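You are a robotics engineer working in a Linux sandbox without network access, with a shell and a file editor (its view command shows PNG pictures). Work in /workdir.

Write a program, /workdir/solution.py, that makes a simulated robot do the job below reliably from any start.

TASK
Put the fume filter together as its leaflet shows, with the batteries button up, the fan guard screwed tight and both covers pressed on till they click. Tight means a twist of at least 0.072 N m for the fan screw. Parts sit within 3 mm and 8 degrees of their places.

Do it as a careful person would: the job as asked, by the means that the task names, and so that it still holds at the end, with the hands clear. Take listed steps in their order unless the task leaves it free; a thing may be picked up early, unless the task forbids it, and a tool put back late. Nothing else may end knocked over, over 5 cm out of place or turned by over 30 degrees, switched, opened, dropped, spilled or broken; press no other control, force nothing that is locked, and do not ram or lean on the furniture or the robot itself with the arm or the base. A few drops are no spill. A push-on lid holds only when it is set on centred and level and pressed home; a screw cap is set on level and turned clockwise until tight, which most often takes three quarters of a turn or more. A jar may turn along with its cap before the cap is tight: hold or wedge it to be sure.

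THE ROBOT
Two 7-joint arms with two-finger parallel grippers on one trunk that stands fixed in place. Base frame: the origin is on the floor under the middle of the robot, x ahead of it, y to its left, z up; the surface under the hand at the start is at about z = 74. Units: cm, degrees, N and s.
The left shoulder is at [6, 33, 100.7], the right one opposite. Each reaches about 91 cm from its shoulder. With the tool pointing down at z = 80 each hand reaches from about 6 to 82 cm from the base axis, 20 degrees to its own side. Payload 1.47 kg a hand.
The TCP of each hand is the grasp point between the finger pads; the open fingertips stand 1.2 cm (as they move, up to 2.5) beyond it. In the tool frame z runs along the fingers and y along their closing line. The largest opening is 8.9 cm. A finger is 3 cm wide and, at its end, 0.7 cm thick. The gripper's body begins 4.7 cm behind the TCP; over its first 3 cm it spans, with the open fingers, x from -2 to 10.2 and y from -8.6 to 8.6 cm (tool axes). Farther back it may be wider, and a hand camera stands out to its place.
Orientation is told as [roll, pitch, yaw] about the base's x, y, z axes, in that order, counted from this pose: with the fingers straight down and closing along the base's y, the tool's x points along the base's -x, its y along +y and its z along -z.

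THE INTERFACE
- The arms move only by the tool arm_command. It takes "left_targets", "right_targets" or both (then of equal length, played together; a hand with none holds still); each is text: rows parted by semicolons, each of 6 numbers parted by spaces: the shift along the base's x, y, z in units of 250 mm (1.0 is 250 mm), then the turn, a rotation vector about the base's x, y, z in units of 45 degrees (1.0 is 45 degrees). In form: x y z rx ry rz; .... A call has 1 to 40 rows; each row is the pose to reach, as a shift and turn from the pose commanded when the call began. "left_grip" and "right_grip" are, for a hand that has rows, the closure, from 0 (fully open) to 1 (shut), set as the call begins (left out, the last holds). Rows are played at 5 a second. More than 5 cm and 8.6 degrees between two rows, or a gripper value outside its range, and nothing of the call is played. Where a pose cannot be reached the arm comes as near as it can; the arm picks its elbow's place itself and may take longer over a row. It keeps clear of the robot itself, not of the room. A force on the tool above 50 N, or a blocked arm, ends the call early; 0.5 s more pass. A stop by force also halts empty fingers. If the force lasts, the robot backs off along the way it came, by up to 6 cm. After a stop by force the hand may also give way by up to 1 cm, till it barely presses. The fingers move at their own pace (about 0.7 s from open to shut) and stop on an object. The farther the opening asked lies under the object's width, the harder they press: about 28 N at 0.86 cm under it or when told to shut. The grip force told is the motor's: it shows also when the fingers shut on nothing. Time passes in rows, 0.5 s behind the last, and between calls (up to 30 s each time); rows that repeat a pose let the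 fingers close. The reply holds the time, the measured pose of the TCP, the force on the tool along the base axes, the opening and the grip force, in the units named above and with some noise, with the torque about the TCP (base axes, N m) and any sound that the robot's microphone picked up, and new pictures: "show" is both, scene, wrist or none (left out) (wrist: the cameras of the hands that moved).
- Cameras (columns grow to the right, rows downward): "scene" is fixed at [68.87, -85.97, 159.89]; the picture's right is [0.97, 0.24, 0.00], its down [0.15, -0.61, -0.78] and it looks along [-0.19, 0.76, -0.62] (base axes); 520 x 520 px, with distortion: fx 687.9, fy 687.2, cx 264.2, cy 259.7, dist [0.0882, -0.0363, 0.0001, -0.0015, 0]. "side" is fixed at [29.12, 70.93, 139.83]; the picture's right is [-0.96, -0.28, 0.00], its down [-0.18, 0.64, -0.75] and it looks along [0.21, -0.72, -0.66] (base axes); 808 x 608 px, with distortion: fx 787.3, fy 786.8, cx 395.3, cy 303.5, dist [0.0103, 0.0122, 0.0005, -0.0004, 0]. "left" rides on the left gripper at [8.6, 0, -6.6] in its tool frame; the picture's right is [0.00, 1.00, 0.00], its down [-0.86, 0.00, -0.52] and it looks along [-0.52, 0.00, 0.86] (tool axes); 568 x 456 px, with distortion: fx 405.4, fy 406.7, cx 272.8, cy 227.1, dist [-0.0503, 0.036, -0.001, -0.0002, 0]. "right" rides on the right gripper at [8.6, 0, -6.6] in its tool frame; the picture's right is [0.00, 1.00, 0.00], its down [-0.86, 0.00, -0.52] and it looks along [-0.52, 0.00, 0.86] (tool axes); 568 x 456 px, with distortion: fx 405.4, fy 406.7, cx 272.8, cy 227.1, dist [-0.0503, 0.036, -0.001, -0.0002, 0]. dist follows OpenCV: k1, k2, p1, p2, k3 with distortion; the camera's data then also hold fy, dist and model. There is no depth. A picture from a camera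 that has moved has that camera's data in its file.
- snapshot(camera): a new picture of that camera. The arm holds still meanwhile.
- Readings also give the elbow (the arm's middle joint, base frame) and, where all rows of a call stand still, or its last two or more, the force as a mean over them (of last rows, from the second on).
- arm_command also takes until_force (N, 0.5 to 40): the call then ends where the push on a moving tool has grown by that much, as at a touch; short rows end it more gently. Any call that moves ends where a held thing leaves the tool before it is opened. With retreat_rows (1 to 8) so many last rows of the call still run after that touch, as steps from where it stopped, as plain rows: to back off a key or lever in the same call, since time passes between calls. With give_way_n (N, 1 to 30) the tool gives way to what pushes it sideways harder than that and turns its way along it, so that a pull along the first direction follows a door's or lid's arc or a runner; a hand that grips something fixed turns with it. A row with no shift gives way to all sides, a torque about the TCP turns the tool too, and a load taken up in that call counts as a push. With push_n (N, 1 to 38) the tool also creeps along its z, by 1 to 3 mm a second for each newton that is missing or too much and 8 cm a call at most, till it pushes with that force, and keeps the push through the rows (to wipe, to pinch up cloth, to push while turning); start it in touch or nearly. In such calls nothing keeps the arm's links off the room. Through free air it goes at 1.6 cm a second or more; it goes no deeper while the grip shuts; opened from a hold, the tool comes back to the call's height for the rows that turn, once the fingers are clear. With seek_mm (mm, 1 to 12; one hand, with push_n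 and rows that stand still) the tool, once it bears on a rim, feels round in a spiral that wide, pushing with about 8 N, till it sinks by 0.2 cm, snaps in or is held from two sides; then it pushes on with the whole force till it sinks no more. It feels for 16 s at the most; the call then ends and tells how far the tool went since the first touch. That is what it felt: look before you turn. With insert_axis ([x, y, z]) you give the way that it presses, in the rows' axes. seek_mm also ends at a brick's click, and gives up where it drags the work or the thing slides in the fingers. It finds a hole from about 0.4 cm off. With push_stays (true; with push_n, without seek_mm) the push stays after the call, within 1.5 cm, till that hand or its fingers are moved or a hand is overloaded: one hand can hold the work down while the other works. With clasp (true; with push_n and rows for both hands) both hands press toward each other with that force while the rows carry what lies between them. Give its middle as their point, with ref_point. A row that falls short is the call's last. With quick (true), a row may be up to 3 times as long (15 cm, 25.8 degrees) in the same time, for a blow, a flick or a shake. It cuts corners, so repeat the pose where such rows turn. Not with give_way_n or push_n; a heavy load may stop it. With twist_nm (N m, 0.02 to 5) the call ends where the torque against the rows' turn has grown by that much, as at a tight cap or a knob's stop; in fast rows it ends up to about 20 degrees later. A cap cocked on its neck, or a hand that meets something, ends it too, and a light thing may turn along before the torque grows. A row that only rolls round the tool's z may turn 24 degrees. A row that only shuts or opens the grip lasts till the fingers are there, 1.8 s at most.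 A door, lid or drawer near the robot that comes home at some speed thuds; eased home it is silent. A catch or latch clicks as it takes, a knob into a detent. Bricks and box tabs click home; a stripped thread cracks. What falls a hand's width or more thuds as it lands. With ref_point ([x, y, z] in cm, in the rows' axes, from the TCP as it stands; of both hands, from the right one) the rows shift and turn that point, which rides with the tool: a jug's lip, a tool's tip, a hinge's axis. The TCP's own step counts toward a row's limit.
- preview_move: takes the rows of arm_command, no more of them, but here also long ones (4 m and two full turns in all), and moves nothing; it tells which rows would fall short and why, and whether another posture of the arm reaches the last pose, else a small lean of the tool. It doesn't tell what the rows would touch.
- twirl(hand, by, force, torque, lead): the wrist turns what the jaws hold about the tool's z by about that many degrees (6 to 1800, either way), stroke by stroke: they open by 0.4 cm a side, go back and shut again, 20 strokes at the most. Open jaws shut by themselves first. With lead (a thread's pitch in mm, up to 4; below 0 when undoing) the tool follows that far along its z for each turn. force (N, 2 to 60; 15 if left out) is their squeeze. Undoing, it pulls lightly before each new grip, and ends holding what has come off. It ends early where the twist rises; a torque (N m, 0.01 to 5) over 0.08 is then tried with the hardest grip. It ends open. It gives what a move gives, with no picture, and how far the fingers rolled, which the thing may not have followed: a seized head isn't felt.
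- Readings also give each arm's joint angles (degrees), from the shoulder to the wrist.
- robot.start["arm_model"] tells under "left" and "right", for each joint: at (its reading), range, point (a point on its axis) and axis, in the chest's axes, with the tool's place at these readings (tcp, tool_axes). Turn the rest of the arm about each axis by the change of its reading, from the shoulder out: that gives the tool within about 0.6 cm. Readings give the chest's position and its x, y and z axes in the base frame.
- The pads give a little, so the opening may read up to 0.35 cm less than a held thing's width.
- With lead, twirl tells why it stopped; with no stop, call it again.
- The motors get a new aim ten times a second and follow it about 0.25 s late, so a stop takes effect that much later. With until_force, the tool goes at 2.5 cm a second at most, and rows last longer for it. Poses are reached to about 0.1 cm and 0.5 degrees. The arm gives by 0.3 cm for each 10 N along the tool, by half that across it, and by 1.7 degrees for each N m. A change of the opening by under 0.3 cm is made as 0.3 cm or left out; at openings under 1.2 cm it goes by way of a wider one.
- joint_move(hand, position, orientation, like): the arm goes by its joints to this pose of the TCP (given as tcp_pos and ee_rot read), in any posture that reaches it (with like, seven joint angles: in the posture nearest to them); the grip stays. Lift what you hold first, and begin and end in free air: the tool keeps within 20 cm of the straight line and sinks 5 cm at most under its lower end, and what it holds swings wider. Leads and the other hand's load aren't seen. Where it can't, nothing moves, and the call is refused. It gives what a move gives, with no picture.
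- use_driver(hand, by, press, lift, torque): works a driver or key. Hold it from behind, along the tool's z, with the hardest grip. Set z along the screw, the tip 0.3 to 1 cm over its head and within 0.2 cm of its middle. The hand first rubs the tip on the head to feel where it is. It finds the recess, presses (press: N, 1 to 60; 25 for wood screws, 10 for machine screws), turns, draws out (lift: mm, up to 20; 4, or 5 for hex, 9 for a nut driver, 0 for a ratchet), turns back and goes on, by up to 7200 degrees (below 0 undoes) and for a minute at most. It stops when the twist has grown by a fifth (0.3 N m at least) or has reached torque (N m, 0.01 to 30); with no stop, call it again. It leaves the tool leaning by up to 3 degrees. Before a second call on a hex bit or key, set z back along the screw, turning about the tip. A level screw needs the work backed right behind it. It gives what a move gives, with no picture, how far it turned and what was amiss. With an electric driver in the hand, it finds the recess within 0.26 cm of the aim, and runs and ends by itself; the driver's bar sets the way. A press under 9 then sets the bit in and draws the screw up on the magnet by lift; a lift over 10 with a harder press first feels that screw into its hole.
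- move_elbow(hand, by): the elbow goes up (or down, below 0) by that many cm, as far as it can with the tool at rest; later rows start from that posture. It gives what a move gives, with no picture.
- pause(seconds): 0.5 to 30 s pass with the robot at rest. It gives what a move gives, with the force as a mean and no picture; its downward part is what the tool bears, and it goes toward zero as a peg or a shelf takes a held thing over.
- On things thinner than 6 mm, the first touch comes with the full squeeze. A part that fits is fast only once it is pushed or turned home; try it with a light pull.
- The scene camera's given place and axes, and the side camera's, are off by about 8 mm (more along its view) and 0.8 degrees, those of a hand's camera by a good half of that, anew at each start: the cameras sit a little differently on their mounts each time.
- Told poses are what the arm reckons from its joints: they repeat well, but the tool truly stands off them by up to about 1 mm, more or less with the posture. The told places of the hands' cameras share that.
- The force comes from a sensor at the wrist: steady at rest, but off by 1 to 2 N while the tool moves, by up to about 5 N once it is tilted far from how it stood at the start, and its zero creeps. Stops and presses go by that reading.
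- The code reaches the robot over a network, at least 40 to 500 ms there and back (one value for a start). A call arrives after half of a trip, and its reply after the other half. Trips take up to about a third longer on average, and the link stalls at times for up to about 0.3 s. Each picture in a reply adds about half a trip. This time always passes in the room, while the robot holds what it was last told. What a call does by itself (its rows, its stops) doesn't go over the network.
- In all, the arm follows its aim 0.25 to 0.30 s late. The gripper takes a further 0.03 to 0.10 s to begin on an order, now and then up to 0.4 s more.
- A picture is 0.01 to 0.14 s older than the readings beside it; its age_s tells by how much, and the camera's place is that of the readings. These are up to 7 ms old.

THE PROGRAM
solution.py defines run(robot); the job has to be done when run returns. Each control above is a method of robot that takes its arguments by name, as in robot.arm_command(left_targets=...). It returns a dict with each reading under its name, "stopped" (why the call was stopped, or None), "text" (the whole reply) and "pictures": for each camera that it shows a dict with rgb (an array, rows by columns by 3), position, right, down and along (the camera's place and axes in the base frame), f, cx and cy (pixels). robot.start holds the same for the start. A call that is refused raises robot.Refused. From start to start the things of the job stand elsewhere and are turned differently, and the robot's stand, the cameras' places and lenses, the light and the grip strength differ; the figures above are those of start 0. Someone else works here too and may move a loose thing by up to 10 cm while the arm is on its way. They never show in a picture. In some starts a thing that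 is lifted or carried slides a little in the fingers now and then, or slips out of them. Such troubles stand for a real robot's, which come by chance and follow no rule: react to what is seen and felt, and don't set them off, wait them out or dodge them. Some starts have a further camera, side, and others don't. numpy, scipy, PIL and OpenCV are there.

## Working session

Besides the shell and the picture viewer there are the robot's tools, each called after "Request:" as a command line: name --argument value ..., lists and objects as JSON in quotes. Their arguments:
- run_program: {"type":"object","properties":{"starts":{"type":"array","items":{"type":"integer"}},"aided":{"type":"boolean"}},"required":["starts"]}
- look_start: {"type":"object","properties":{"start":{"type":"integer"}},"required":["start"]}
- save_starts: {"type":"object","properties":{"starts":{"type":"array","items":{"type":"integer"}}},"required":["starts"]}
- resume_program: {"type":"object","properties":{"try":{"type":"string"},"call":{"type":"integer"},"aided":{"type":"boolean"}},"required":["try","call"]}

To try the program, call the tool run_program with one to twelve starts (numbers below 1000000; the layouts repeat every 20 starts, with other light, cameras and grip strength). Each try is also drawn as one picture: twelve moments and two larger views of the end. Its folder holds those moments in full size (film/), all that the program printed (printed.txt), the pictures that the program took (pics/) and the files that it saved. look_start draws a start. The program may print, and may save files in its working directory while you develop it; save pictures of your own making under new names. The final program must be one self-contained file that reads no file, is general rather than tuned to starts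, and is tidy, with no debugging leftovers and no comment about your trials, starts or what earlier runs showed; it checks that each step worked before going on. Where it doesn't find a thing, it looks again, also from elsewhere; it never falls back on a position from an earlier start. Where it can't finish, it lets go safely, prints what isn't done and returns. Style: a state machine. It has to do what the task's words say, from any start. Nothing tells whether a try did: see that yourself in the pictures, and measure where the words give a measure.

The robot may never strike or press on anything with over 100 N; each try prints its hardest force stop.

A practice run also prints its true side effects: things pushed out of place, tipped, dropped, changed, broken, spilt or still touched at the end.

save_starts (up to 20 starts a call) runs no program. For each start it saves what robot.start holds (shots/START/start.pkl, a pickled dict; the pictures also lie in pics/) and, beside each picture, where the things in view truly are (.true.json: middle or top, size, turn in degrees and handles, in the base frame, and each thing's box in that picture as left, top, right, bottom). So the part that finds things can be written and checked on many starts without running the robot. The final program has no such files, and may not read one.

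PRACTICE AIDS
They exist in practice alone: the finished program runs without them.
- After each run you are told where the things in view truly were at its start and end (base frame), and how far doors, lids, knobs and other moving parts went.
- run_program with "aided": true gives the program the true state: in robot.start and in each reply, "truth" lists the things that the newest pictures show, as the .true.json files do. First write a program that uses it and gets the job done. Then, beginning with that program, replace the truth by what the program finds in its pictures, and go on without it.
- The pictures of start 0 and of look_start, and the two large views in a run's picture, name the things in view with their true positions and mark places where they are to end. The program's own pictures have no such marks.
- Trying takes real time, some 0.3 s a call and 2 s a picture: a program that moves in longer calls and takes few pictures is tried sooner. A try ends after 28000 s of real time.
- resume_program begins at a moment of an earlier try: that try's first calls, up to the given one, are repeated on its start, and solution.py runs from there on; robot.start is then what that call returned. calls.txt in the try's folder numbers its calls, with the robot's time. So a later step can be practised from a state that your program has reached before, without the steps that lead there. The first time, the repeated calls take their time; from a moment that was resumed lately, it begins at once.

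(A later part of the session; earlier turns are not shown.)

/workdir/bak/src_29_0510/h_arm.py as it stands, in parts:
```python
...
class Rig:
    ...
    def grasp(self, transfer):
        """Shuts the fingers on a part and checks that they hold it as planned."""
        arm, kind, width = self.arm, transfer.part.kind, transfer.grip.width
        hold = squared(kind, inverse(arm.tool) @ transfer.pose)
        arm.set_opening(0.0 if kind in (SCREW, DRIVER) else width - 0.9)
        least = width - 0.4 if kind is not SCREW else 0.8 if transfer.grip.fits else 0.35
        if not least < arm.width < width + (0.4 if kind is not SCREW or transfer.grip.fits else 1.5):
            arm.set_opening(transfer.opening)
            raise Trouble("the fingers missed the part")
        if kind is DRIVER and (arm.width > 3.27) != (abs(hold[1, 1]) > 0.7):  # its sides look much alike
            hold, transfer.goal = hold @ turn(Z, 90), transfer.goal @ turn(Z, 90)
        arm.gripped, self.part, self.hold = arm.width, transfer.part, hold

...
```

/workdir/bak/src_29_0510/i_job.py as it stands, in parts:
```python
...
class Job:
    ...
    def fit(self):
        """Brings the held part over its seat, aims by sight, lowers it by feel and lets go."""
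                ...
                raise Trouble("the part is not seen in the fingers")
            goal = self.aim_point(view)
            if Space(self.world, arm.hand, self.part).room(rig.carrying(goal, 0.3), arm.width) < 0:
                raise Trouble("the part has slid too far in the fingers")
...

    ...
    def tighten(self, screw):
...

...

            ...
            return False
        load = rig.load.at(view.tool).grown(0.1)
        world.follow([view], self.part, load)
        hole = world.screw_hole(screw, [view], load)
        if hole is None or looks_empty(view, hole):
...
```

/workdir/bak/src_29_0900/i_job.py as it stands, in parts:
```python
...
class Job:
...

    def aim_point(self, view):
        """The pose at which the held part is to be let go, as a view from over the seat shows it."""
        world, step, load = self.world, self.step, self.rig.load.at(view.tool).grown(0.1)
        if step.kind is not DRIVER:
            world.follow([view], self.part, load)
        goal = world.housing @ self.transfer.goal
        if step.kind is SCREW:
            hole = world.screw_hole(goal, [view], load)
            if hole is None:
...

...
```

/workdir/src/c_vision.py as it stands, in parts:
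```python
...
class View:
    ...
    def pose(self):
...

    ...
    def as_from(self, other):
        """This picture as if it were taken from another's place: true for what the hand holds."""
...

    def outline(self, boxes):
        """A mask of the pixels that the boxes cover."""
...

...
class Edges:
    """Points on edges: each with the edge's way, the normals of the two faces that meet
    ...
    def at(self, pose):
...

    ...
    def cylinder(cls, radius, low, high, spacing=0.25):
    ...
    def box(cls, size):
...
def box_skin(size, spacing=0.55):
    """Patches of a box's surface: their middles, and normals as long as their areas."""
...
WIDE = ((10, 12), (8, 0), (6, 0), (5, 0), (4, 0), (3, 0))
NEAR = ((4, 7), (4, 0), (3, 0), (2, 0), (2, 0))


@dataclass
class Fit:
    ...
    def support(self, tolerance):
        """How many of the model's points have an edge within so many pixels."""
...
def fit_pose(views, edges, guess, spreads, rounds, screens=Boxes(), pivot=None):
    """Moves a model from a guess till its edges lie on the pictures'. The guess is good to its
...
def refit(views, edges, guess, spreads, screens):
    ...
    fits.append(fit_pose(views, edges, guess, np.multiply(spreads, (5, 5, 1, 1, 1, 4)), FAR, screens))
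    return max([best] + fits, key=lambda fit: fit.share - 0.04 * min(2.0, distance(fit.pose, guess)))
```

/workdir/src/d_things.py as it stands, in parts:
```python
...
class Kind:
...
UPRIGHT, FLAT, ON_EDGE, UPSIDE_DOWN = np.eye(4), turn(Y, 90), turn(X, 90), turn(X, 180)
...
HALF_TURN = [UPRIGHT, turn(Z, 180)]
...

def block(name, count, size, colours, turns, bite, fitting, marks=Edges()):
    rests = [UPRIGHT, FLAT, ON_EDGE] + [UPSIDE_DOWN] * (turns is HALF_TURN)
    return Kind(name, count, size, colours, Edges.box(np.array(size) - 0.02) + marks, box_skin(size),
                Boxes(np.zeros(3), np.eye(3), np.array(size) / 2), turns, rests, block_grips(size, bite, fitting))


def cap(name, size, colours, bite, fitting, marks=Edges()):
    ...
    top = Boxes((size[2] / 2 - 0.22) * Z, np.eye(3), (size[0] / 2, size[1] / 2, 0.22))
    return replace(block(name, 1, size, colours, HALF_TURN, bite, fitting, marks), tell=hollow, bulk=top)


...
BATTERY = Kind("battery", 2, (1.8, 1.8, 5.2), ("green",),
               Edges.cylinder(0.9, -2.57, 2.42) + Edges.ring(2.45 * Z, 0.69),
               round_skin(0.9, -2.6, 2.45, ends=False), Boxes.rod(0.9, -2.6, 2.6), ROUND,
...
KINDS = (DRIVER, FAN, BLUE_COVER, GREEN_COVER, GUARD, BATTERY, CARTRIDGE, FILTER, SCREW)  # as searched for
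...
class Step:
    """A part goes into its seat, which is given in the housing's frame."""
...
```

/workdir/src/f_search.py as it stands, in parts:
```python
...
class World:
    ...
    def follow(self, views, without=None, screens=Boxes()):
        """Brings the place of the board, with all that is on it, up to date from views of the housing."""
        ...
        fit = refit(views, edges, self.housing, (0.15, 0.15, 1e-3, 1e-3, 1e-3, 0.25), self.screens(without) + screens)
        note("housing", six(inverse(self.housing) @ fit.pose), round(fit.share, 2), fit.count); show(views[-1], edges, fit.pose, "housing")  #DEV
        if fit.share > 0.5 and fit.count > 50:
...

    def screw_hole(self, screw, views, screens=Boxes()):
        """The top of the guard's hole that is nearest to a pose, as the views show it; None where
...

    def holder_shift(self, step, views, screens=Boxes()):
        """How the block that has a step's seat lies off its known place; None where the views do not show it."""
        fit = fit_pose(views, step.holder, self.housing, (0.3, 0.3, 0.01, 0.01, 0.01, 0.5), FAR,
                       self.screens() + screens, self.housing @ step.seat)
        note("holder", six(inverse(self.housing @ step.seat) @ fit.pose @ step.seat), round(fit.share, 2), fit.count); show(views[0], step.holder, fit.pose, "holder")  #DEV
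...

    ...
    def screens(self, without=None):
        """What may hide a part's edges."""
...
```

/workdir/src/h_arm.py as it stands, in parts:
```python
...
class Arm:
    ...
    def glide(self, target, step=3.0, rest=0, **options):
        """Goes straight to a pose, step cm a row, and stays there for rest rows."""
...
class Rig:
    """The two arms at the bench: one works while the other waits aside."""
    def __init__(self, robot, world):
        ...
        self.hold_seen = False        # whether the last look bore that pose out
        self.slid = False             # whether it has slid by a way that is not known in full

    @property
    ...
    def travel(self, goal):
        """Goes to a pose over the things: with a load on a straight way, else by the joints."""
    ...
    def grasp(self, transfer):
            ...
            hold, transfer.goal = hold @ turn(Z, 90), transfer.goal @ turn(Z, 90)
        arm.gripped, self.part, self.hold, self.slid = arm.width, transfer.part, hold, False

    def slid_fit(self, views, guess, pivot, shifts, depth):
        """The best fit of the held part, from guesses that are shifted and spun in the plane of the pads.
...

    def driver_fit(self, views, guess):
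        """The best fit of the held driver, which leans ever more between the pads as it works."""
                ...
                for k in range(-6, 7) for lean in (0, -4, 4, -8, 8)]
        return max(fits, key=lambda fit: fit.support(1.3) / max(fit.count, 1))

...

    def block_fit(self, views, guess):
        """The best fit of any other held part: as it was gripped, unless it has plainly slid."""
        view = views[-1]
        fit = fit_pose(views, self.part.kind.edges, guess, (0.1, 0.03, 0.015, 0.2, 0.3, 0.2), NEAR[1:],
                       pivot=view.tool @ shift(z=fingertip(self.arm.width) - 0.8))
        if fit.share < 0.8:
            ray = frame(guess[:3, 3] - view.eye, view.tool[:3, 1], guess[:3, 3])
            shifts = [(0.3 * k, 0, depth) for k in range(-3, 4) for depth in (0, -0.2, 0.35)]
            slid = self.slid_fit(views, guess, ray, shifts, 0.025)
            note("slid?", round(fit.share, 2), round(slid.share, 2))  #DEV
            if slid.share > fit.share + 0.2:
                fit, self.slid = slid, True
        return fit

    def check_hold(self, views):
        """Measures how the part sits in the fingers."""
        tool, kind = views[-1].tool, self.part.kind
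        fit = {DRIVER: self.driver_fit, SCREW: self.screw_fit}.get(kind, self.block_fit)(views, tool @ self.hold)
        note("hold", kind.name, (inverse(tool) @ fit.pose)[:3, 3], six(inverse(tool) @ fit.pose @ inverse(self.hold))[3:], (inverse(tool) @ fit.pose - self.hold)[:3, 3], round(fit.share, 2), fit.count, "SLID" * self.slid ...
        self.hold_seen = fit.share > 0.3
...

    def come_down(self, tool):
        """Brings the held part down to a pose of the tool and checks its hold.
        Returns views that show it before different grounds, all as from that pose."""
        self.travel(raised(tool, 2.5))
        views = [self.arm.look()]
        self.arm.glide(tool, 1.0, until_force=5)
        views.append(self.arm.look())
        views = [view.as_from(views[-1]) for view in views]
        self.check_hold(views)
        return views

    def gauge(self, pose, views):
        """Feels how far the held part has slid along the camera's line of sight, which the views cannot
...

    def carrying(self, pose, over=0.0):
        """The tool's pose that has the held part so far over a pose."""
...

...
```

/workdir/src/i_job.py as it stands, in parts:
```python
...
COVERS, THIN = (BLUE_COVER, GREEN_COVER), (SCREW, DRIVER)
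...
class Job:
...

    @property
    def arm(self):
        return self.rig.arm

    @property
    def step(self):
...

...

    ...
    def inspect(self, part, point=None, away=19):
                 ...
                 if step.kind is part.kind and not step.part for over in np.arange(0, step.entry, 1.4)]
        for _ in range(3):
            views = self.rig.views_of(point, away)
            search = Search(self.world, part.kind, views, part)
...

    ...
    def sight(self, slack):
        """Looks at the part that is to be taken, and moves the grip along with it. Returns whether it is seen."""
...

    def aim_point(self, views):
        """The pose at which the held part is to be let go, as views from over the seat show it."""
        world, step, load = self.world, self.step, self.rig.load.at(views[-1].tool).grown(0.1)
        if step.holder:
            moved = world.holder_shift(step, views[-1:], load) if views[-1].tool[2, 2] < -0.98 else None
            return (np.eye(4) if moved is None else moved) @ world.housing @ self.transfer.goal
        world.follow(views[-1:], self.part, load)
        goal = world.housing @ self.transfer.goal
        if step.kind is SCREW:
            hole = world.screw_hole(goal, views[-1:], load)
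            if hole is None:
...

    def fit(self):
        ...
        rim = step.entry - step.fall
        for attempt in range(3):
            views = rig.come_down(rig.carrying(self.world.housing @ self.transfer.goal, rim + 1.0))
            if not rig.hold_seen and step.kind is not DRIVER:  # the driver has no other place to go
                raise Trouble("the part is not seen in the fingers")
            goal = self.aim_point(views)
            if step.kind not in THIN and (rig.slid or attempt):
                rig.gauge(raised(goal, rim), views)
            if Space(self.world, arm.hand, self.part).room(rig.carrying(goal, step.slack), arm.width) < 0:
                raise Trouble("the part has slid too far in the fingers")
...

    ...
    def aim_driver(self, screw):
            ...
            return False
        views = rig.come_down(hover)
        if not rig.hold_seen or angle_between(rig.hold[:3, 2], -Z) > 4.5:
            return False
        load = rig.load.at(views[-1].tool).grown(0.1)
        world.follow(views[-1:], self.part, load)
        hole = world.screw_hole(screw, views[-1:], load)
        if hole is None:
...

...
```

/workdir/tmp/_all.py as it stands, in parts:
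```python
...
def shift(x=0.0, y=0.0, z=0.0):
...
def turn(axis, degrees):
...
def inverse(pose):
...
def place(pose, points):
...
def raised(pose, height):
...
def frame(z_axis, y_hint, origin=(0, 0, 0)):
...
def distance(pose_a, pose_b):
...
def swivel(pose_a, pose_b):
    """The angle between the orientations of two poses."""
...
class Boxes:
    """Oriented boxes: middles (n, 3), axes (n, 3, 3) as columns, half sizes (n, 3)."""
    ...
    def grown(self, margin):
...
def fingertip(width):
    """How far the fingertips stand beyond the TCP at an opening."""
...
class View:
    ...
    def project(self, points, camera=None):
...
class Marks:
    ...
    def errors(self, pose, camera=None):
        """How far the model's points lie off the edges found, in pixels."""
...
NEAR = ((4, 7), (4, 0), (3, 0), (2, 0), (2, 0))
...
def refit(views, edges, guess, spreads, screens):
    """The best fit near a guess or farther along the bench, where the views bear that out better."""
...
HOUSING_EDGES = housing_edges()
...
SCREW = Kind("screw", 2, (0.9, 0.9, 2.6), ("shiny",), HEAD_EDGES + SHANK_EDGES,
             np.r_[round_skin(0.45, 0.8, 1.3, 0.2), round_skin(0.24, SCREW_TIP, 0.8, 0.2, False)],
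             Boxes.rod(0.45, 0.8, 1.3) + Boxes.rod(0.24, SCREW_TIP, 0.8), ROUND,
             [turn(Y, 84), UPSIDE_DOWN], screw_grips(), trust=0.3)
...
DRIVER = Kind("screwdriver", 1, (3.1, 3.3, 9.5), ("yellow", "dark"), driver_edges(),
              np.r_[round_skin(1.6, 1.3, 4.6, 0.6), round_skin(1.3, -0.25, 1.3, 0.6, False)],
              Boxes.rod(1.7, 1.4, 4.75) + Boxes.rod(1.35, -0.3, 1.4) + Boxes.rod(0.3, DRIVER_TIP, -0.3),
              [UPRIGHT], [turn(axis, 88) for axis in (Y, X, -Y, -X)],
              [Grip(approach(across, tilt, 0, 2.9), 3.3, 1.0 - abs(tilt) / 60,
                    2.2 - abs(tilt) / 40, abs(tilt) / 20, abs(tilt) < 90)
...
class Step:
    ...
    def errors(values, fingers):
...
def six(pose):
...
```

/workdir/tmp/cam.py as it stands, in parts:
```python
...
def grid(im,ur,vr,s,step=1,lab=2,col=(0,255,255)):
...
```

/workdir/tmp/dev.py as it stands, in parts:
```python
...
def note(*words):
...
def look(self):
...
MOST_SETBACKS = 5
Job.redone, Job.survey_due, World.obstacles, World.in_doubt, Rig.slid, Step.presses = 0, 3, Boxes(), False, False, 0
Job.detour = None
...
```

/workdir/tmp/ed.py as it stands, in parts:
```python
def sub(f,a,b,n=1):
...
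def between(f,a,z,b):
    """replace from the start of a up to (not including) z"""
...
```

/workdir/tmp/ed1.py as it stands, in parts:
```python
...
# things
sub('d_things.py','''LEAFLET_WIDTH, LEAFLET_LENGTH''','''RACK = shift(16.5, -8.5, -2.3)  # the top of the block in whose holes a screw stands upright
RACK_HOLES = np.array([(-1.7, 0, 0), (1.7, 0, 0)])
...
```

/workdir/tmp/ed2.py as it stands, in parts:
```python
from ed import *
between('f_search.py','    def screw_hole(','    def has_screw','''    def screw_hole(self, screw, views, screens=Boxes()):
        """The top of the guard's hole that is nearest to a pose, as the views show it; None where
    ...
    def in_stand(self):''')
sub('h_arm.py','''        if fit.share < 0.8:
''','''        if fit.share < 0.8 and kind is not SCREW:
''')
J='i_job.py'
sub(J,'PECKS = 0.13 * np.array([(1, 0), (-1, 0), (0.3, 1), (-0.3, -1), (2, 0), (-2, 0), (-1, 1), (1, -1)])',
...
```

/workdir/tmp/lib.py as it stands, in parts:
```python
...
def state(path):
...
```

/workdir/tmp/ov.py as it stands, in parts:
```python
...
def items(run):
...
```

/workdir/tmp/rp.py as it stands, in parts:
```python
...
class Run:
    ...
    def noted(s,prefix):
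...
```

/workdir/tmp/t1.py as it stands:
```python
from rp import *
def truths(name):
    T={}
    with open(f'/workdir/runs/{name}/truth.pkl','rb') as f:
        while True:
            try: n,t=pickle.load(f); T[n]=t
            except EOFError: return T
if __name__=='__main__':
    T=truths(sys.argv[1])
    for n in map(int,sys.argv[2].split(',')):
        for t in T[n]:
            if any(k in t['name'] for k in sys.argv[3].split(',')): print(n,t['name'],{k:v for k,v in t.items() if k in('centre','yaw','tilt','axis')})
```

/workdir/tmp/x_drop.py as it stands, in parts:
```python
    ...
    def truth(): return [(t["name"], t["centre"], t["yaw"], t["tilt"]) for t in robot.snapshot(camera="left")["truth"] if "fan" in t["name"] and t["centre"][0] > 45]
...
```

```bash
cd /workdir/tmp; cat h_d.py dv2.py ed.py lib.py _all.py | cut -c1-260 | head -70
```

```text
from t1 import *
import sys
for name in sys.argv[1:]:
    r=Run(name); T=truths(name)
    shown=[x for x in ov.items(name) if x[1]=='hold']
    for n,label,pts,c,width,pose in shown:
        job=r.job(n-1)
        if job.rig.part is None or job.rig.part.kind is not SCREW: continue
        v=r.view(n,job)
        tr=[t for t in T[n] if t['name']=='fan screw']
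        if not tr: print(name,n,'no truth'); continue
        t=min(tr,key=lambda t:np.linalg.norm(np.array(t['centre'])-pose[:3,3]))
        hs=[t for t in T[n] if 'housing' in t['name']]
        off=np.r_[job.world.housing[:2,3]-np.array(hs[0]['centre'][:2]),job.world.housing[2,3]-78.5] if hs else np.zeros(3)
        c=place(inverse(v.tool),np.array(t['centre'])+off)
        print(name,n,job.state.name,'planned',job.rig.hold[:3,3].round(2),'fit',(inverse(v.tool)@pose)[:3,3].round(2),'true',c.round(2),'tilt',t.get('tilt'),'model tilt',round(angle_between(pose[:3,2],Z)))
from dv import *
import time
def dfit(views,guess):
    view=views[-1]; pivot=view.tool
    tries=[]
    for way in np.arange(-1.8,1.81,0.3):
      for spin in (0,-4,4,-8,8):
        ray=frame(guess[:3,3]-view.eye,view.tool[:3,1],view.tool[:3,3])
        g=ray@shift(way)@turn(Y,spin)@inverse(ray)@guess
        f=fit_pose(views,DRIVER.edges,g,(0.3,0.03,0.15,0.2,3,6),NEAR,pivot=pivot)
        tries.append((f.support(1.3)/f.count,f,way,spin))
    tries.sort(key=lambda e:-e[0]); return tries
T=[]
for name,n,r,job,pose in dcases(sys.argv[1:]):
    views=[r.view(n-2,job),r.view(n,job)]; views=[v.as_from(views[-1]) for v in views]; v=views[-1]
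    t0=time.time(); tr=dfit(views,pose); f=tr[0][1]
    def d(p): h=inverse(v.tool)@p; return np.r_[place(h,DRIVER_TIP*Z),np.degrees(np.arctan2(h[0,2],-h[2,2]))].round(2)
    alt=[(round(t[0],2),d(t[1].pose)) for t in tr if np.abs(d(t[1].pose)-d(f.pose))[:3].max()>0.15][:1]
    print(name[4:],n,v.width,'old',d(pose),'new',d(f.pose),round(tr[0][0],2),round(f.share,2),f.count,'alt',alt,round(time.time()-t0))
    im=bgr(v)[130:400,215:335]; im=cv2.resize(im,None,fx=2,fy=2,interpolation=cv2.INTER_CUBIC); im=(255*(im/255.)**.7).astype(np.uint8)
    for q in (v.project(place(f.pose,f.marks[-1].points))-(215,130)+.5)*2-.5: cv2.circle(im,tuple((q*16).astype(int)),10,(0,0,255),-1,16,4)
    cv2.putText(im,str(n),(3,14),0,.5,(0,255,255),1,16); T.append(im)
ov.grid(T,W=1700)
def sub(f,a,b,n=1):
    p='/workdir/src/'+f; s=open(p).read(); assert s.count(a)>=1,(f,a); open(p,'w').write(s.replace(a,b,n))
def between(f,a,z,b):
    """replace from the start of a up to (not including) z"""
    p='/workdir/src/'+f; s=open(p).read(); i=s.index(a); j=s.index(z,i+1) if z else len(s); open(p,'w').write(s[:i]+b+s[j:])
import glob,sys,pickle,json,os
_src=''.join(open(f).read() for f in ['/workdir/src/head.py']+sorted(glob.glob('/workdir/src/[a-z]_*.py')))
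_src+=open('/workdir/tmp/dev.py').read()+'\ndef note(*a): VERBOSE[0] and print(*a)\ndef show(*a): pass\nVERBOSE=[False]\n'
open('/workdir/tmp/_all.py','w').write(_src)
from _all import *
from mont import mont
np.set_printoptions(precision=3,suppress=True,linewidth=200)
def tool_of(r,h):
    T=shift(*r[h+'_tcp_pos']); T[:3,:3]=Rotation.from_euler('xyz',r[h+'_ee_rot'],degrees=True).as_matrix()@DOWN[:3,:3]; return T
def bgr(v): return np.ascontiguousarray(v.rgb[...,::-1]).astype(np.uint8)
def load_views(run,mounts=None,width=OPEN):
    mounts=mounts if mounts is not None else {h:Mount() for h in HANDS}
    out=[]
    for f in sorted(glob.glob(f'/workdir/runs/{run}/pics/*.png'),key=lambda f:(int(os.path.basename(f).split('_')[0]),f)):
        n,h=os.path.basename(f)[:-4].split('_')
        if h not in HANDS or int(n)==0: continue
        p=json.load(open(f[:-4]+'.json')); p['rgb']=cv2.imread(f)[...,::-1]
        v=View(p,width,mounts[h]); v.hand=h; v.name=f'{n}{h[0]}'; out.append(v)
    return out
SHORT={'blue cartridge cover':'blue cover','carbon cartridge':'carbon','fan guard':'guard','fan screw':'screw','filter fan':'fan','fume filter housing':'H','fume filter parts board':'B','green battery':'battery','green battery cover':'green cover','stubby scre
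def truth(start):
    T={}
    for f in glob.glob(f'/workdir/shots/{start%20}/pics/*.true.json'):
        for t in json.load(open(f))['things']:
            if t['name'] in SHORT: T[(t['name'],tuple(t['centre']))]=dict(t,kind=SHORT[t['name']])
    return list(T.values())
```

```bash
cd /workdir/tmp; cat > e_1.py <<'E'
from ed import *
sub('c_vision.py','''    def outline(self, boxes):''','''    def opened(self):
        """This picture as if the fingers stood wider: the sides of what they hold then count as in sight."""
        twin = copy.copy(self)
        twin.width += 0.8
        return twin

    def outline(self, boxes):''')
sub('c_vision.py','''    @property
    def share(self):
        """The share of the model's visible edges that the pictures bear out."""
        return self.support(0.9) / max(self.count, 12)
''','''    def share_within(self, tolerance):
        return self.support(tolerance) / max(self.count, 12)

    @property
    def share(self):
        """The share of the model's visible edges that the pictures bear out."""
        return self.share_within(0.9)
''')
sub('c_vision.py','''NEAR = ((4, 7), (4, 0), (3, 0), (2, 0), (2, 0))
''','''NEAR = ((4, 7), (4, 0), (3, 0), (2, 0), (2, 0))
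HELD = ((4, 7), (4, 0), (3, 0), (3, 0))
''')
between('h_arm.py','    def slid_fit(','    def driver_fit','')
sub('h_arm.py','fit.support(1.3) / max(fit.count, 1))','fit.share_within(1.3))')
between('h_arm.py','    def block_fit(','    def check_hold','''    def block_fit(self, views, guess):
        """The best fit of any other held part: as it was gripped, unless it has plainly slid between the pads."""
        tool, edges, views = views[-1].tool, self.part.kind.edges, [view.opened() for view in views]
        fit = fit_pose(views, edges, guess, (0.1, 0.03, 0.015, 0.2, 0.3, 0.2), HELD,
                       pivot=tool @ shift(z=fingertip(self.arm.width) - 0.8))
        if fit.share_within(2) > 0.87:
            return fit
        ray, found = frame(guess[:3, 3] - views[-1].eye, tool[:3, 1], guess[:3, 3]), [(fit.share_within(2) + 0.1, fit)]
        for across, along, spin in itertools.product(0.3 * np.arange(-3, 4), (0, -0.2, 0.35), (0, -5, 5, -10, 10)):
            start = ray @ shift(across, 0, along) @ turn(Y, spin) @ inverse(ray) @ guess
            fit = fit_pose(views, edges, start, (0.3, 0.03, 0.075, 0.2, 0.5, 0.2), HELD, pivot=ray)
            found.append((fit.share_within(2) - 0.1 * distance(fit.pose, guess) - 0.015 * abs(spin), fit))
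        note("slid?", round(found[0][0] - 0.1, 2), round(max(entry[0] for entry in found[1:]), 2))  #DEV
        return max(found, key=lambda entry: entry[0])[1]

''')
sub('h_arm.py',', fit.count, "SLID" * self.slid)',', fit.count)')
sub('h_arm.py','''        self.slid = False             # whether it has slid by a way that is not known in full
''','')
sub('h_arm.py','arm.gripped, self.part, self.hold, self.slid = arm.width, transfer.part, hold, False','arm.gripped, self.part, self.hold = arm.width, transfer.part, hold')
between('h_arm.py','    def come_down(','    def carrying','''    def come_down(self, tool):
        """Brings the held part down to a pose of the tool, and checks its hold in two views that show it
        before different grounds. Returns the view from that pose."""
        self.travel(raised(tool, 2.5))
        above = self.arm.look()
        self.arm.glide(tool, 1.0, until_force=5)
        view = self.arm.look()
        self.check_hold([above.as_from(view), view])
        return view

''')
sub('i_job.py','''    def aim_point(self, views):
        """The pose at which the held part is to be let go, as views from over the seat show it."""
        world, step, load = self.world, self.step, self.rig.load.at(views[-1].tool).grown(0.1)
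        if step.holder:
            moved = world.holder_shift(step, views[-1:], load) if views[-1].tool[2, 2] < -0.98 else None''','''    def aim_point(self, view):
        """The pose at which the held part is to be let go, as a view from over the seat shows it."""
        world, step, load = self.world, self.step, self.rig.load.at(view.tool).grown(0.1)
        if step.holder:
            moved = world.holder_shift(step, [view], self.part, load) if view.tool[2, 2] < -0.98 else None''')
sub('i_job.py','world.follow(views[-1:], self.part, load)','world.follow([view], self.part, load)',2)
sub('i_job.py','world.screw_hole(goal, views[-1:], load)','world.screw_hole(goal, [view], load)')
sub('i_job.py','world.screw_hole(screw, views[-1:], load)','world.screw_hole(screw, [view], load)')
sub('i_job.py','''        for attempt in range(3):
            views = rig.come_down(''','''        for _ in range(3):
            view = rig.come_down(''')
sub('i_job.py','''            goal = self.aim_point(views)
            if step.kind not in THIN and (rig.slid or attempt):
                rig.gauge(raised(goal, rim), views)
''','''            goal = self.aim_point(view)
''')
sub('i_job.py','views = rig.come_down(hover)','view = rig.come_down(hover)')
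sub('i_job.py','load = rig.load.at(views[-1].tool).grown(0.1)','load = rig.load.at(view.tool).grown(0.1)')
sub('f_search.py','def holder_shift(self, step, views, screens=Boxes()):','def holder_shift(self, step, views, without=None, screens=Boxes()):')
sub('f_search.py','self.screens() + screens, self.housing @ step.seat)','self.screens(without) + screens, self.housing @ step.seat)')
sub('d_things.py','''def block(name, count, size, colours, turns, bite, fitting, marks=Edges()):
    rests = [UPRIGHT, FLAT, ON_EDGE] + [UPSIDE_DOWN] * (turns is HALF_TURN)
    return Kind(name, count, size, colours, Edges.box(np.array(size) - 0.02) + marks, box_skin(size),''','''def block(name, count, size, colours, turns, bite, fitting, marks=Edges(), rounding=0.02):
    rests = [UPRIGHT, FLAT, ON_EDGE] + [UPSIDE_DOWN] * (turns is HALF_TURN)
    return Kind(name, count, size, colours, Edges.box(np.subtract(size, rounding)) + marks, box_skin(size),''')
sub('d_things.py','''    return replace(block(name, 1, size, colours, HALF_TURN, bite, fitting, marks), tell=hollow, bulk=top)''','''    solid = block(name, 1, size, colours, HALF_TURN, bite, fitting, marks, (0.04, 0.04, 0.07))
    return replace(solid, tell=hollow, bulk=top)''')
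sub('d_things.py','Edges.cylinder(0.9, -2.57, 2.42)','Edges.cylinder(0.88, -2.55, 2.39)')
sub('../tmp/dev.py','World.in_doubt, Rig.slid, Step.presses = 0, 3, Boxes(), False, False, 0','World.in_doubt, Step.presses = 0, 3, Boxes(), False, 0')
E
python3 e_1.py; grep -n "holder_shift" ../src/*.py
cat > g_h.py <<'E'
from t1 import *
import time
data=pickle.load(open('held.pkl','rb')); K={k.name:k for k in KINDS}
class A: pass
errs=[]
for name,n,kn,vs,hold,true in sorted(data,key=lambda d:d[2]):
    for v in vs: v.rgb=v.rgb.astype(np.float32); v.soft=cv2.GaussianBlur(v.rgb,(0,0),1.0)
    rig=A(); rig.part=A(); rig.part.kind=K[kn]; rig.arm=A(); rig.arm.width=vs[-1].width
    views=[v.as_from(vs[-1]) for v in vs]; guess=views[-1].tool@hold; t0=time.time()
    fit=Rig.block_fit(rig,views,guess); d=(inverse(views[-1].tool)@fit.pose-hold)[[0,2],3]
    e=None if true is None else d-(true-hold[:3,3])[[0,2]]
    if e is not None: errs.append(e)
    if (e is not None and np.abs(e).max()>0.13) or (e is None and (np.abs(d).max()>0.2 or swivel(fit.pose,guess)>2)) or fit.share<0.45:
        print(name[4:],n,kn[:8],'moved',d.round(2),round(swivel(fit.pose,guess)),'err',None if e is None else e.round(2),round(float(fit.share),2),round(float(fit.share_within(2)),2),round(time.time()-t0,1))
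    for v in vs: v.rgb=v.soft=None
print(np.mean(errs,0),np.std(errs,0))
E
OMP_NUM_THREADS=1 timeout 570 python3 g_h.py
```

```text
../src/f_search.py:52:    def holder_shift(self, step, views, without=None, screens=Boxes()):
../src/f_search.py:416:        moved = self.world.holder_shift(step, views)
../src/i_job.py:317:        moved = world.holder_shift(self.detour, views) if views else None
../src/i_job.py:370:            moved = world.holder_shift(step, [view], self.part, load) if view.tool[2, 2] < -0.98 else None
start37 112 battery moved [0.15 0.01] 0 err [ 0.27 -0.16] 0.6 0.82 1.5
start29 152 battery moved [-0.26 -0.2 ] 1 err None 0.76 0.96 1.5
start37 134 battery moved [-0.31 -0.01] 0 err None 0.84 0.97 0.0
start38 106 battery moved [-0.22 -0.01] 1 err None 0.7 0.91 0.0
start37 728 blue cov moved [-0.23 -0.09] 0 err None 0.73 0.83 1.6
start37 840 blue cov moved [-0.21 -0.15] 1 err None 0.61 0.82 1.7
start37 223 carbon c moved [-0.21 -0.03] 0 err [-0.01  0.14] 0.7 0.89 0.0
start27 197 carbon c moved [-0.02  0.45] 1 err None 0.63 0.86 1.4
start29 219 carbon c moved [-0.37 -0.1 ] 1 err None 0.77 0.93 1.4
start37 275 carbon c moved [-0.38 -0.09] 0 err None 0.55 0.81 1.5
start29 270 fan moved [-0.37  0.14] 1 err None 0.81 0.92 1.8
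start37 352 fan moved [-0.01  0.41] 0 err None 0.68 0.77 1.7
start29 295 fan guar moved [-0.05  0.47] 0 err None 0.72 0.85 2.6
start37 407 fan guar moved [-0.21  0.  ] 0 err None 0.84 0.92 0.0
start37 164 yellow f moved [-0.33 -0.02] 0 err [-0.15  0.09] 0.8 0.97 0.0
start29 176 yellow f moved [-0.26 -0.01] 0 err None 0.78 0.98 0.0
start37 213 yellow f moved [-0.29 -0.01] 0 err None 0.8 0.97 0.0
[-0.007  0.023] [0.073 0.056]
```

```bash
cd /workdir/tmp; sed -i 's/\[(fit.share_within(2) + 0.1, fit)\]/[(fit.share_within(2) + 0.05, fit)]/; s/found\[0\]\[0\] - 0.1, 2/found[0][0] - 0.05, 2/' ../src/h_arm.py; OMP_NUM_THREADS=1 timeout 570 python3 g_h.py | grep -v None
cat > g_i.py <<'E'
from t1 import *
import os
for name in sys.argv[1:]:
    r=Run(name); T=truths(name) if os.path.exists(f'../runs/{name}/truth.pkl') else {}
    notes=dict(r.noted('housing'))
    for n,label,pts,c,width,pose in [x for x in ov.items(name) if x[1]=='housing']:
        if n not in r.P: continue
        job=r.job(n-1); w=job.world
        if job.state.name not in ('FIT','DRIVE') or job.rig.part is None: continue
        v=r.view(n,job); load=job.rig.load.at(v.tool).grown(0.1)
        edges=sum((p.kind.edges.at(inverse(w.housing)@p.pose) for p in w.parts if p.fitted and p.kind not in (SCREW,DRIVER) and p is not job.part),HOUSING_EDGES)
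        sc=w.screens(job.part)+load; sp=(0.15,0.15,1e-3,1e-3,1e-3,0.25)
        best=fit_pose([v],edges,w.housing,sp,NEAR,sc); got=refit([v],edges,w.housing,sp,sc)
        if distance(got.pose,w.housing)>0.17 or got.count<130 or got.share<0.6:
            print(name[4:],n,job.part.kind.name[:8],'near',six(inverse(w.housing)@best.pose)[[0,1,5]],round(float(best.share),2),best.count,'refit',six(inverse(w.housing)@got.pose)[[0,1,5]],round(float(got.share),2),got.count)
E
OMP_NUM_THREADS=1 timeout 400 python3 g_i.py 044_start32 035_start29 035_start32 035_start37 035_start38 031_start27 032_start37
```

```text
start37 223 carbon c moved [-0.21 -0.03] 0 err [-0.01  0.14] 0.7 0.89 0.0
start37 164 yellow f moved [-0.33 -0.02] 0 err [-0.15  0.09] 0.8 0.97 0.0
[-0.012  0.027] [0.055 0.048]
start32 663 green co near [ 0.03 -0.02 -0.07] 0.56 155 refit [ 0.53 -0.02 -0.1 ] 0.72 91
start29 370 fan guar near [ 0.01 -0.04 -0.29] 0.57 222 refit [ 0.01 -0.04 -0.29] 0.57 222
start29 1172 fan near [ 0.19 -0.18 -0.01] 0.02 184 refit [ 0.44 -0.64  1.11] 0.1 195
start32 265 fan guar near [-0.03 -0.01  0.15] 0.5 220 refit [-0.03 -0.01  0.16] 0.51 216
start32 506 green co near [ 0.09 -0.04  0.86] 0.6 155 refit [ 0.09 -0.04  0.99] 0.6 155
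start37 253 fan near [ 0.07 -0.02  0.07] 0.55 183 refit [ 0.07 -0.02  0.09] 0.58 183
start37 537 screwdri near [ 0.07 -0.18 -1.  ] 0.75 521 refit [ 0.07 -0.18 -1.  ] 0.75 521
start37 744 green co near [ 0.09  0.11 -0.03] 0.62 135 refit [ 0.28  0.11 -0.05] 0.67 132
start38 278 fan guar near [-0.01 -0.05  0.07] 0.58 248 refit [-0.01 -0.05  0.07] 0.58 248
start38 610 green co near [ 0.02 -0.1  -0.38] 0.52 153 refit [ 0.02 -0.1  -0.49] 0.55 154
start38 645 green co near [ 0.1  -0.12 -0.2 ] 0.44 144 refit [ 0.11 -0.15 -0.52] 0.54 144
start27 197 carbon c near [ 0.03  0.03 -0.01] 0.99 105 refit [ 0.03  0.03 -0.01] 0.99 105
start27 246 fan guar near [-0.03  0.01 -0.08] 0.5 246 refit [-0.03  0.01 -0.08] 0.5 246
start27 404 blue cov near [-0.11  0.02  0.09] 0.51 217 refit [-0.09  0.04  0.26] 0.52 217
start37 275 carbon c near [-0.03  0.02  0.03] 0.8 117 refit [0.62 0.02 0.03] 0.87 106
start37 289 carbon c near [-0.05  0.02 -0.09] 0.89 118 refit [-0.05  0.02 -0.09] 0.89 118
start37 331 carbon c near [-0.19  0.05  0.14] 0.4 280 refit [-0.52  0.05  0.15] 0.61 240
start37 352 fan near [-0.02  0.01  0.01] 0.57 176 refit [-0.02  0.01  0.01] 0.57 176
start37 667 blue cov near [ 0.15  0.02 -0.02] 0.25 134 refit [ 0.88  0.   -0.2 ] 0.37 138
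start37 682 blue cov near [ 0.03  0.04 -0.05] 0.24 167 refit [ 0.61  0.03 -0.19] 0.41 126
start37 728 blue cov near [ 0.16 -0.07 -0.05] 0.11 190 refit [0.77 0.   0.33] 0.36 191
start37 782 blue cov near [ 0.12  0.04 -0.09] 0.28 138 refit [0.46 0.26 1.36] 0.32 140
start37 796 blue cov near [ 0.13  0.04 -0.06] 0.27 142 refit [ 0.8   0.02 -0.19] 0.35 134
start37 840 blue cov near [ 0.19 -0.11  0.04] 0.22 189 refit [0.34 0.27 0.57] 0.29 207
start37 893 blue cov near [ 0.17  0.04 -0.02] 0.3 124 refit [ 0.76  0.03 -0.11] 0.35 133
start37 907 blue cov near [0.11 0.03 0.01] 0.28 157 refit [0.68 0.03 0.  ] 0.32 130
```

```bash
cd /workdir/tmp; python3 - <<'E'
from ed import *
sub('c_vision.py','''    return max([best] + fits, key=lambda fit: fit.share - 0.04 * min(2.0, distance(fit.pose, guess)))''','''    most = max(fit.count for fit in [best] + fits)
    return max([best] + fits, key=lambda fit: fit.support(0.9) - (0.04 * most + 15) * min(2, distance(fit.pose, guess)))''')
E
OMP_NUM_THREADS=1 timeout 400 python3 g_i.py 044_start32  035_start37 035_start38  032_start37 | head -12; grep -n "TROUBLE" ../runs/035_start38/log.txt
```

```text
start32 663 green co near [ 0.03 -0.02 -0.07] 0.56 155 refit [-0.25 -0.02 -0.04] 0.58 237
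start37 253 fan near [ 0.07 -0.02  0.07] 0.55 183 refit [ 0.07 -0.02  0.09] 0.58 183
start37 537 screwdri near [ 0.07 -0.18 -1.  ] 0.75 521 refit [ 0.07 -0.18 -1.09] 0.75 525
start37 744 green co near [ 0.09  0.11 -0.03] 0.62 135 refit [ 0.28  0.11 -0.05] 0.66 133
start38 278 fan guar near [-0.01 -0.05  0.07] 0.58 248 refit [-0.01 -0.05  0.07] 0.58 248
start38 610 green co near [ 0.02 -0.1  -0.38] 0.52 153 refit [ 0.02 -0.1  -0.49] 0.55 154
start38 625 green co near [0.09 0.02 0.73] 0.59 144 refit [0.09 0.02 0.73] 0.59 144
start38 645 green co near [ 0.1  -0.12 -0.2 ] 0.44 144 refit [ 0.11 -0.15 -0.52] 0.54 144
start37 275 carbon c near [-0.03  0.02  0.03] 0.8 117 refit [-0.03  0.02  0.03] 0.8 117
start37 289 carbon c near [-0.05  0.02 -0.09] 0.89 118 refit [-0.05  0.02 -0.09] 0.89 118
start37 331 carbon c near [-0.19  0.05  0.14] 0.4 280 refit [-0.52  0.05  0.15] 0.61 240
start37 352 fan near [-0.02  0.01  0.01] 0.57 176 refit [-0.02  0.01  0.01] 0.57 176
515:TROUBLE the arm finds no way
```

```bash
cd /workdir/tmp; cat > g_j.py <<'E'
from t1 import *
TT=[]
for name,n in (('044_start32',663),('035_start37',744),('035_start38',645),('035_start38',278)):
    r=Run(name); job=r.job(n-1); w=job.world
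    v=r.view(n,job); load=job.rig.load.at(v.tool).grown(0.1)
    edges=sum((p.kind.edges.at(inverse(w.housing)@p.pose) for p in w.parts if p.fitted and p.kind not in (SCREW,DRIVER) and p is not job.part),HOUSING_EDGES)
    sc=w.screens(job.part)+load; sp=(0.15,0.15,1e-3,1e-3,1e-3,0.25)
    f=fit_pose([v],edges,w.housing,sp,NEAR,sc); m=f.marks[0]
    im=cv2.resize(bgr(v)[40:330,100:460],None,fx=1.8,fy=1.8,interpolation=cv2.INTER_CUBIC); im=(255*(im/255.)**.75).astype(np.uint8)
    for q,e,wt in zip((v.project(place(f.pose,m.points))-(100,40)+.5)*1.8-.5,m.errors(f.pose),m.weights): cv2.circle(im,tuple((q*16).astype(int)),16,(0,255,0) if abs(e)<0.9 and wt>0.3 else (0,0,255),-1,16,4)
    TT.append(im)
ov.grid(TT)
E
OMP_NUM_THREADS=1 timeout 200 python3 g_j.py; ./lg 035_start38 335 372 | cut -c1-170 | tail -22
```

```text
 #359 r joint_mov n=1 p=[40.74 -17.09 85.61] r=[-0.1 0.0 -90.0] f=[1.0 -0.2 -0.2] w=8.88
 #360 r joint_mov n=1 p=[40.69 -21.42 86.23] r=[-13.7 20.3 -93.1] f=[1.2 -0.3 -1.0] w=8.88
 #361 r joint_mov n=1 p=[40.63 -25.77 86.86] r=[0.0 49.9 -89.9] f=[1.5 0.2 -0.8] w=8.88
 #362 r joint_mov n=1 p=[44.67 -25.39 86.85] r=[-0.2 49.8 -90.0] f=[1.3 -0.6 -0.7] w=8.88
 #363 look right
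 #364 r joint_mov n=1 p=[40.59 -25.83 86.84] r=[0.0 49.8 -90.0] f=[1.4 -0.2 -0.9] w=8.88
 #365 r joint_mov n=1 p=[40.39 -22.01 86.26] r=[-18.5 4.2 -137.8] f=[1.3 -0.4 -0.5] w=8.88
 #366 r joint_mov n=1 p=[40.19 -18.22 85.68] r=[-0.1 10.0 -179.9] f=[0.7 0.2 0.5] w=8.88
 #367 r joint_mov n=1 p=[44.13 -17.41 85.67] r=[0.0 9.9 -179.8] f=[0.6 -0.1 0.1] w=8.88
 #368 look right
inspect screw (([ 20.26 -16.31 -3.24 38.44 77.51 -42.8 ]) (0.66))
== PLAN @368 screw setbacks=1 cpu=76 wall=815
plan screw right FIT tilt 38 w 0.9 2.7 cost 3.79 [ 20.26 -16.31 -3.24 38.44 77.51 -42.8 ] [ 5.5 -2.7 2.3 -0. 0. 90. ]
== TAKE @368 screw setbacks=1 cpu=77 wall=815
 #369 r n=1 {'grip': 0.696} p=[44.1 -17.41 85.68] r=[0.0 10.0 -179.8] f=[0.5 0.2 0.2] w=2.67
 #370 r joint_mov n=1 p=[39.68 -21.46 84.44] r=[-0.2 46.0 -143.4] f=[0.8 0.2 0.0] w=2.67
 #371 look right
sight [ 0.06 -0.17 -0. -0. -0. -3.75] 0.6
== PLAN @371 screw setbacks=1.5 cpu=77 wall=823
plan screw left SET_DOWN tilt 84 w 0.9 2.7 cost 1.65 [ 20.43 -16.24 -3.24 41.14 76.54 -45.8 ] [ 6. -12. -3.24 103.95 27.85 -115.44]
== TAKE @371 screw setbacks=1.5 cpu=80 wall=826
 #372 r joint_mov n=1 p=[27.99 -50.03 104.96] r=[-0.2 -0.1 -60.2] f=[0.8 0.2 -0.1] w=2.67
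```

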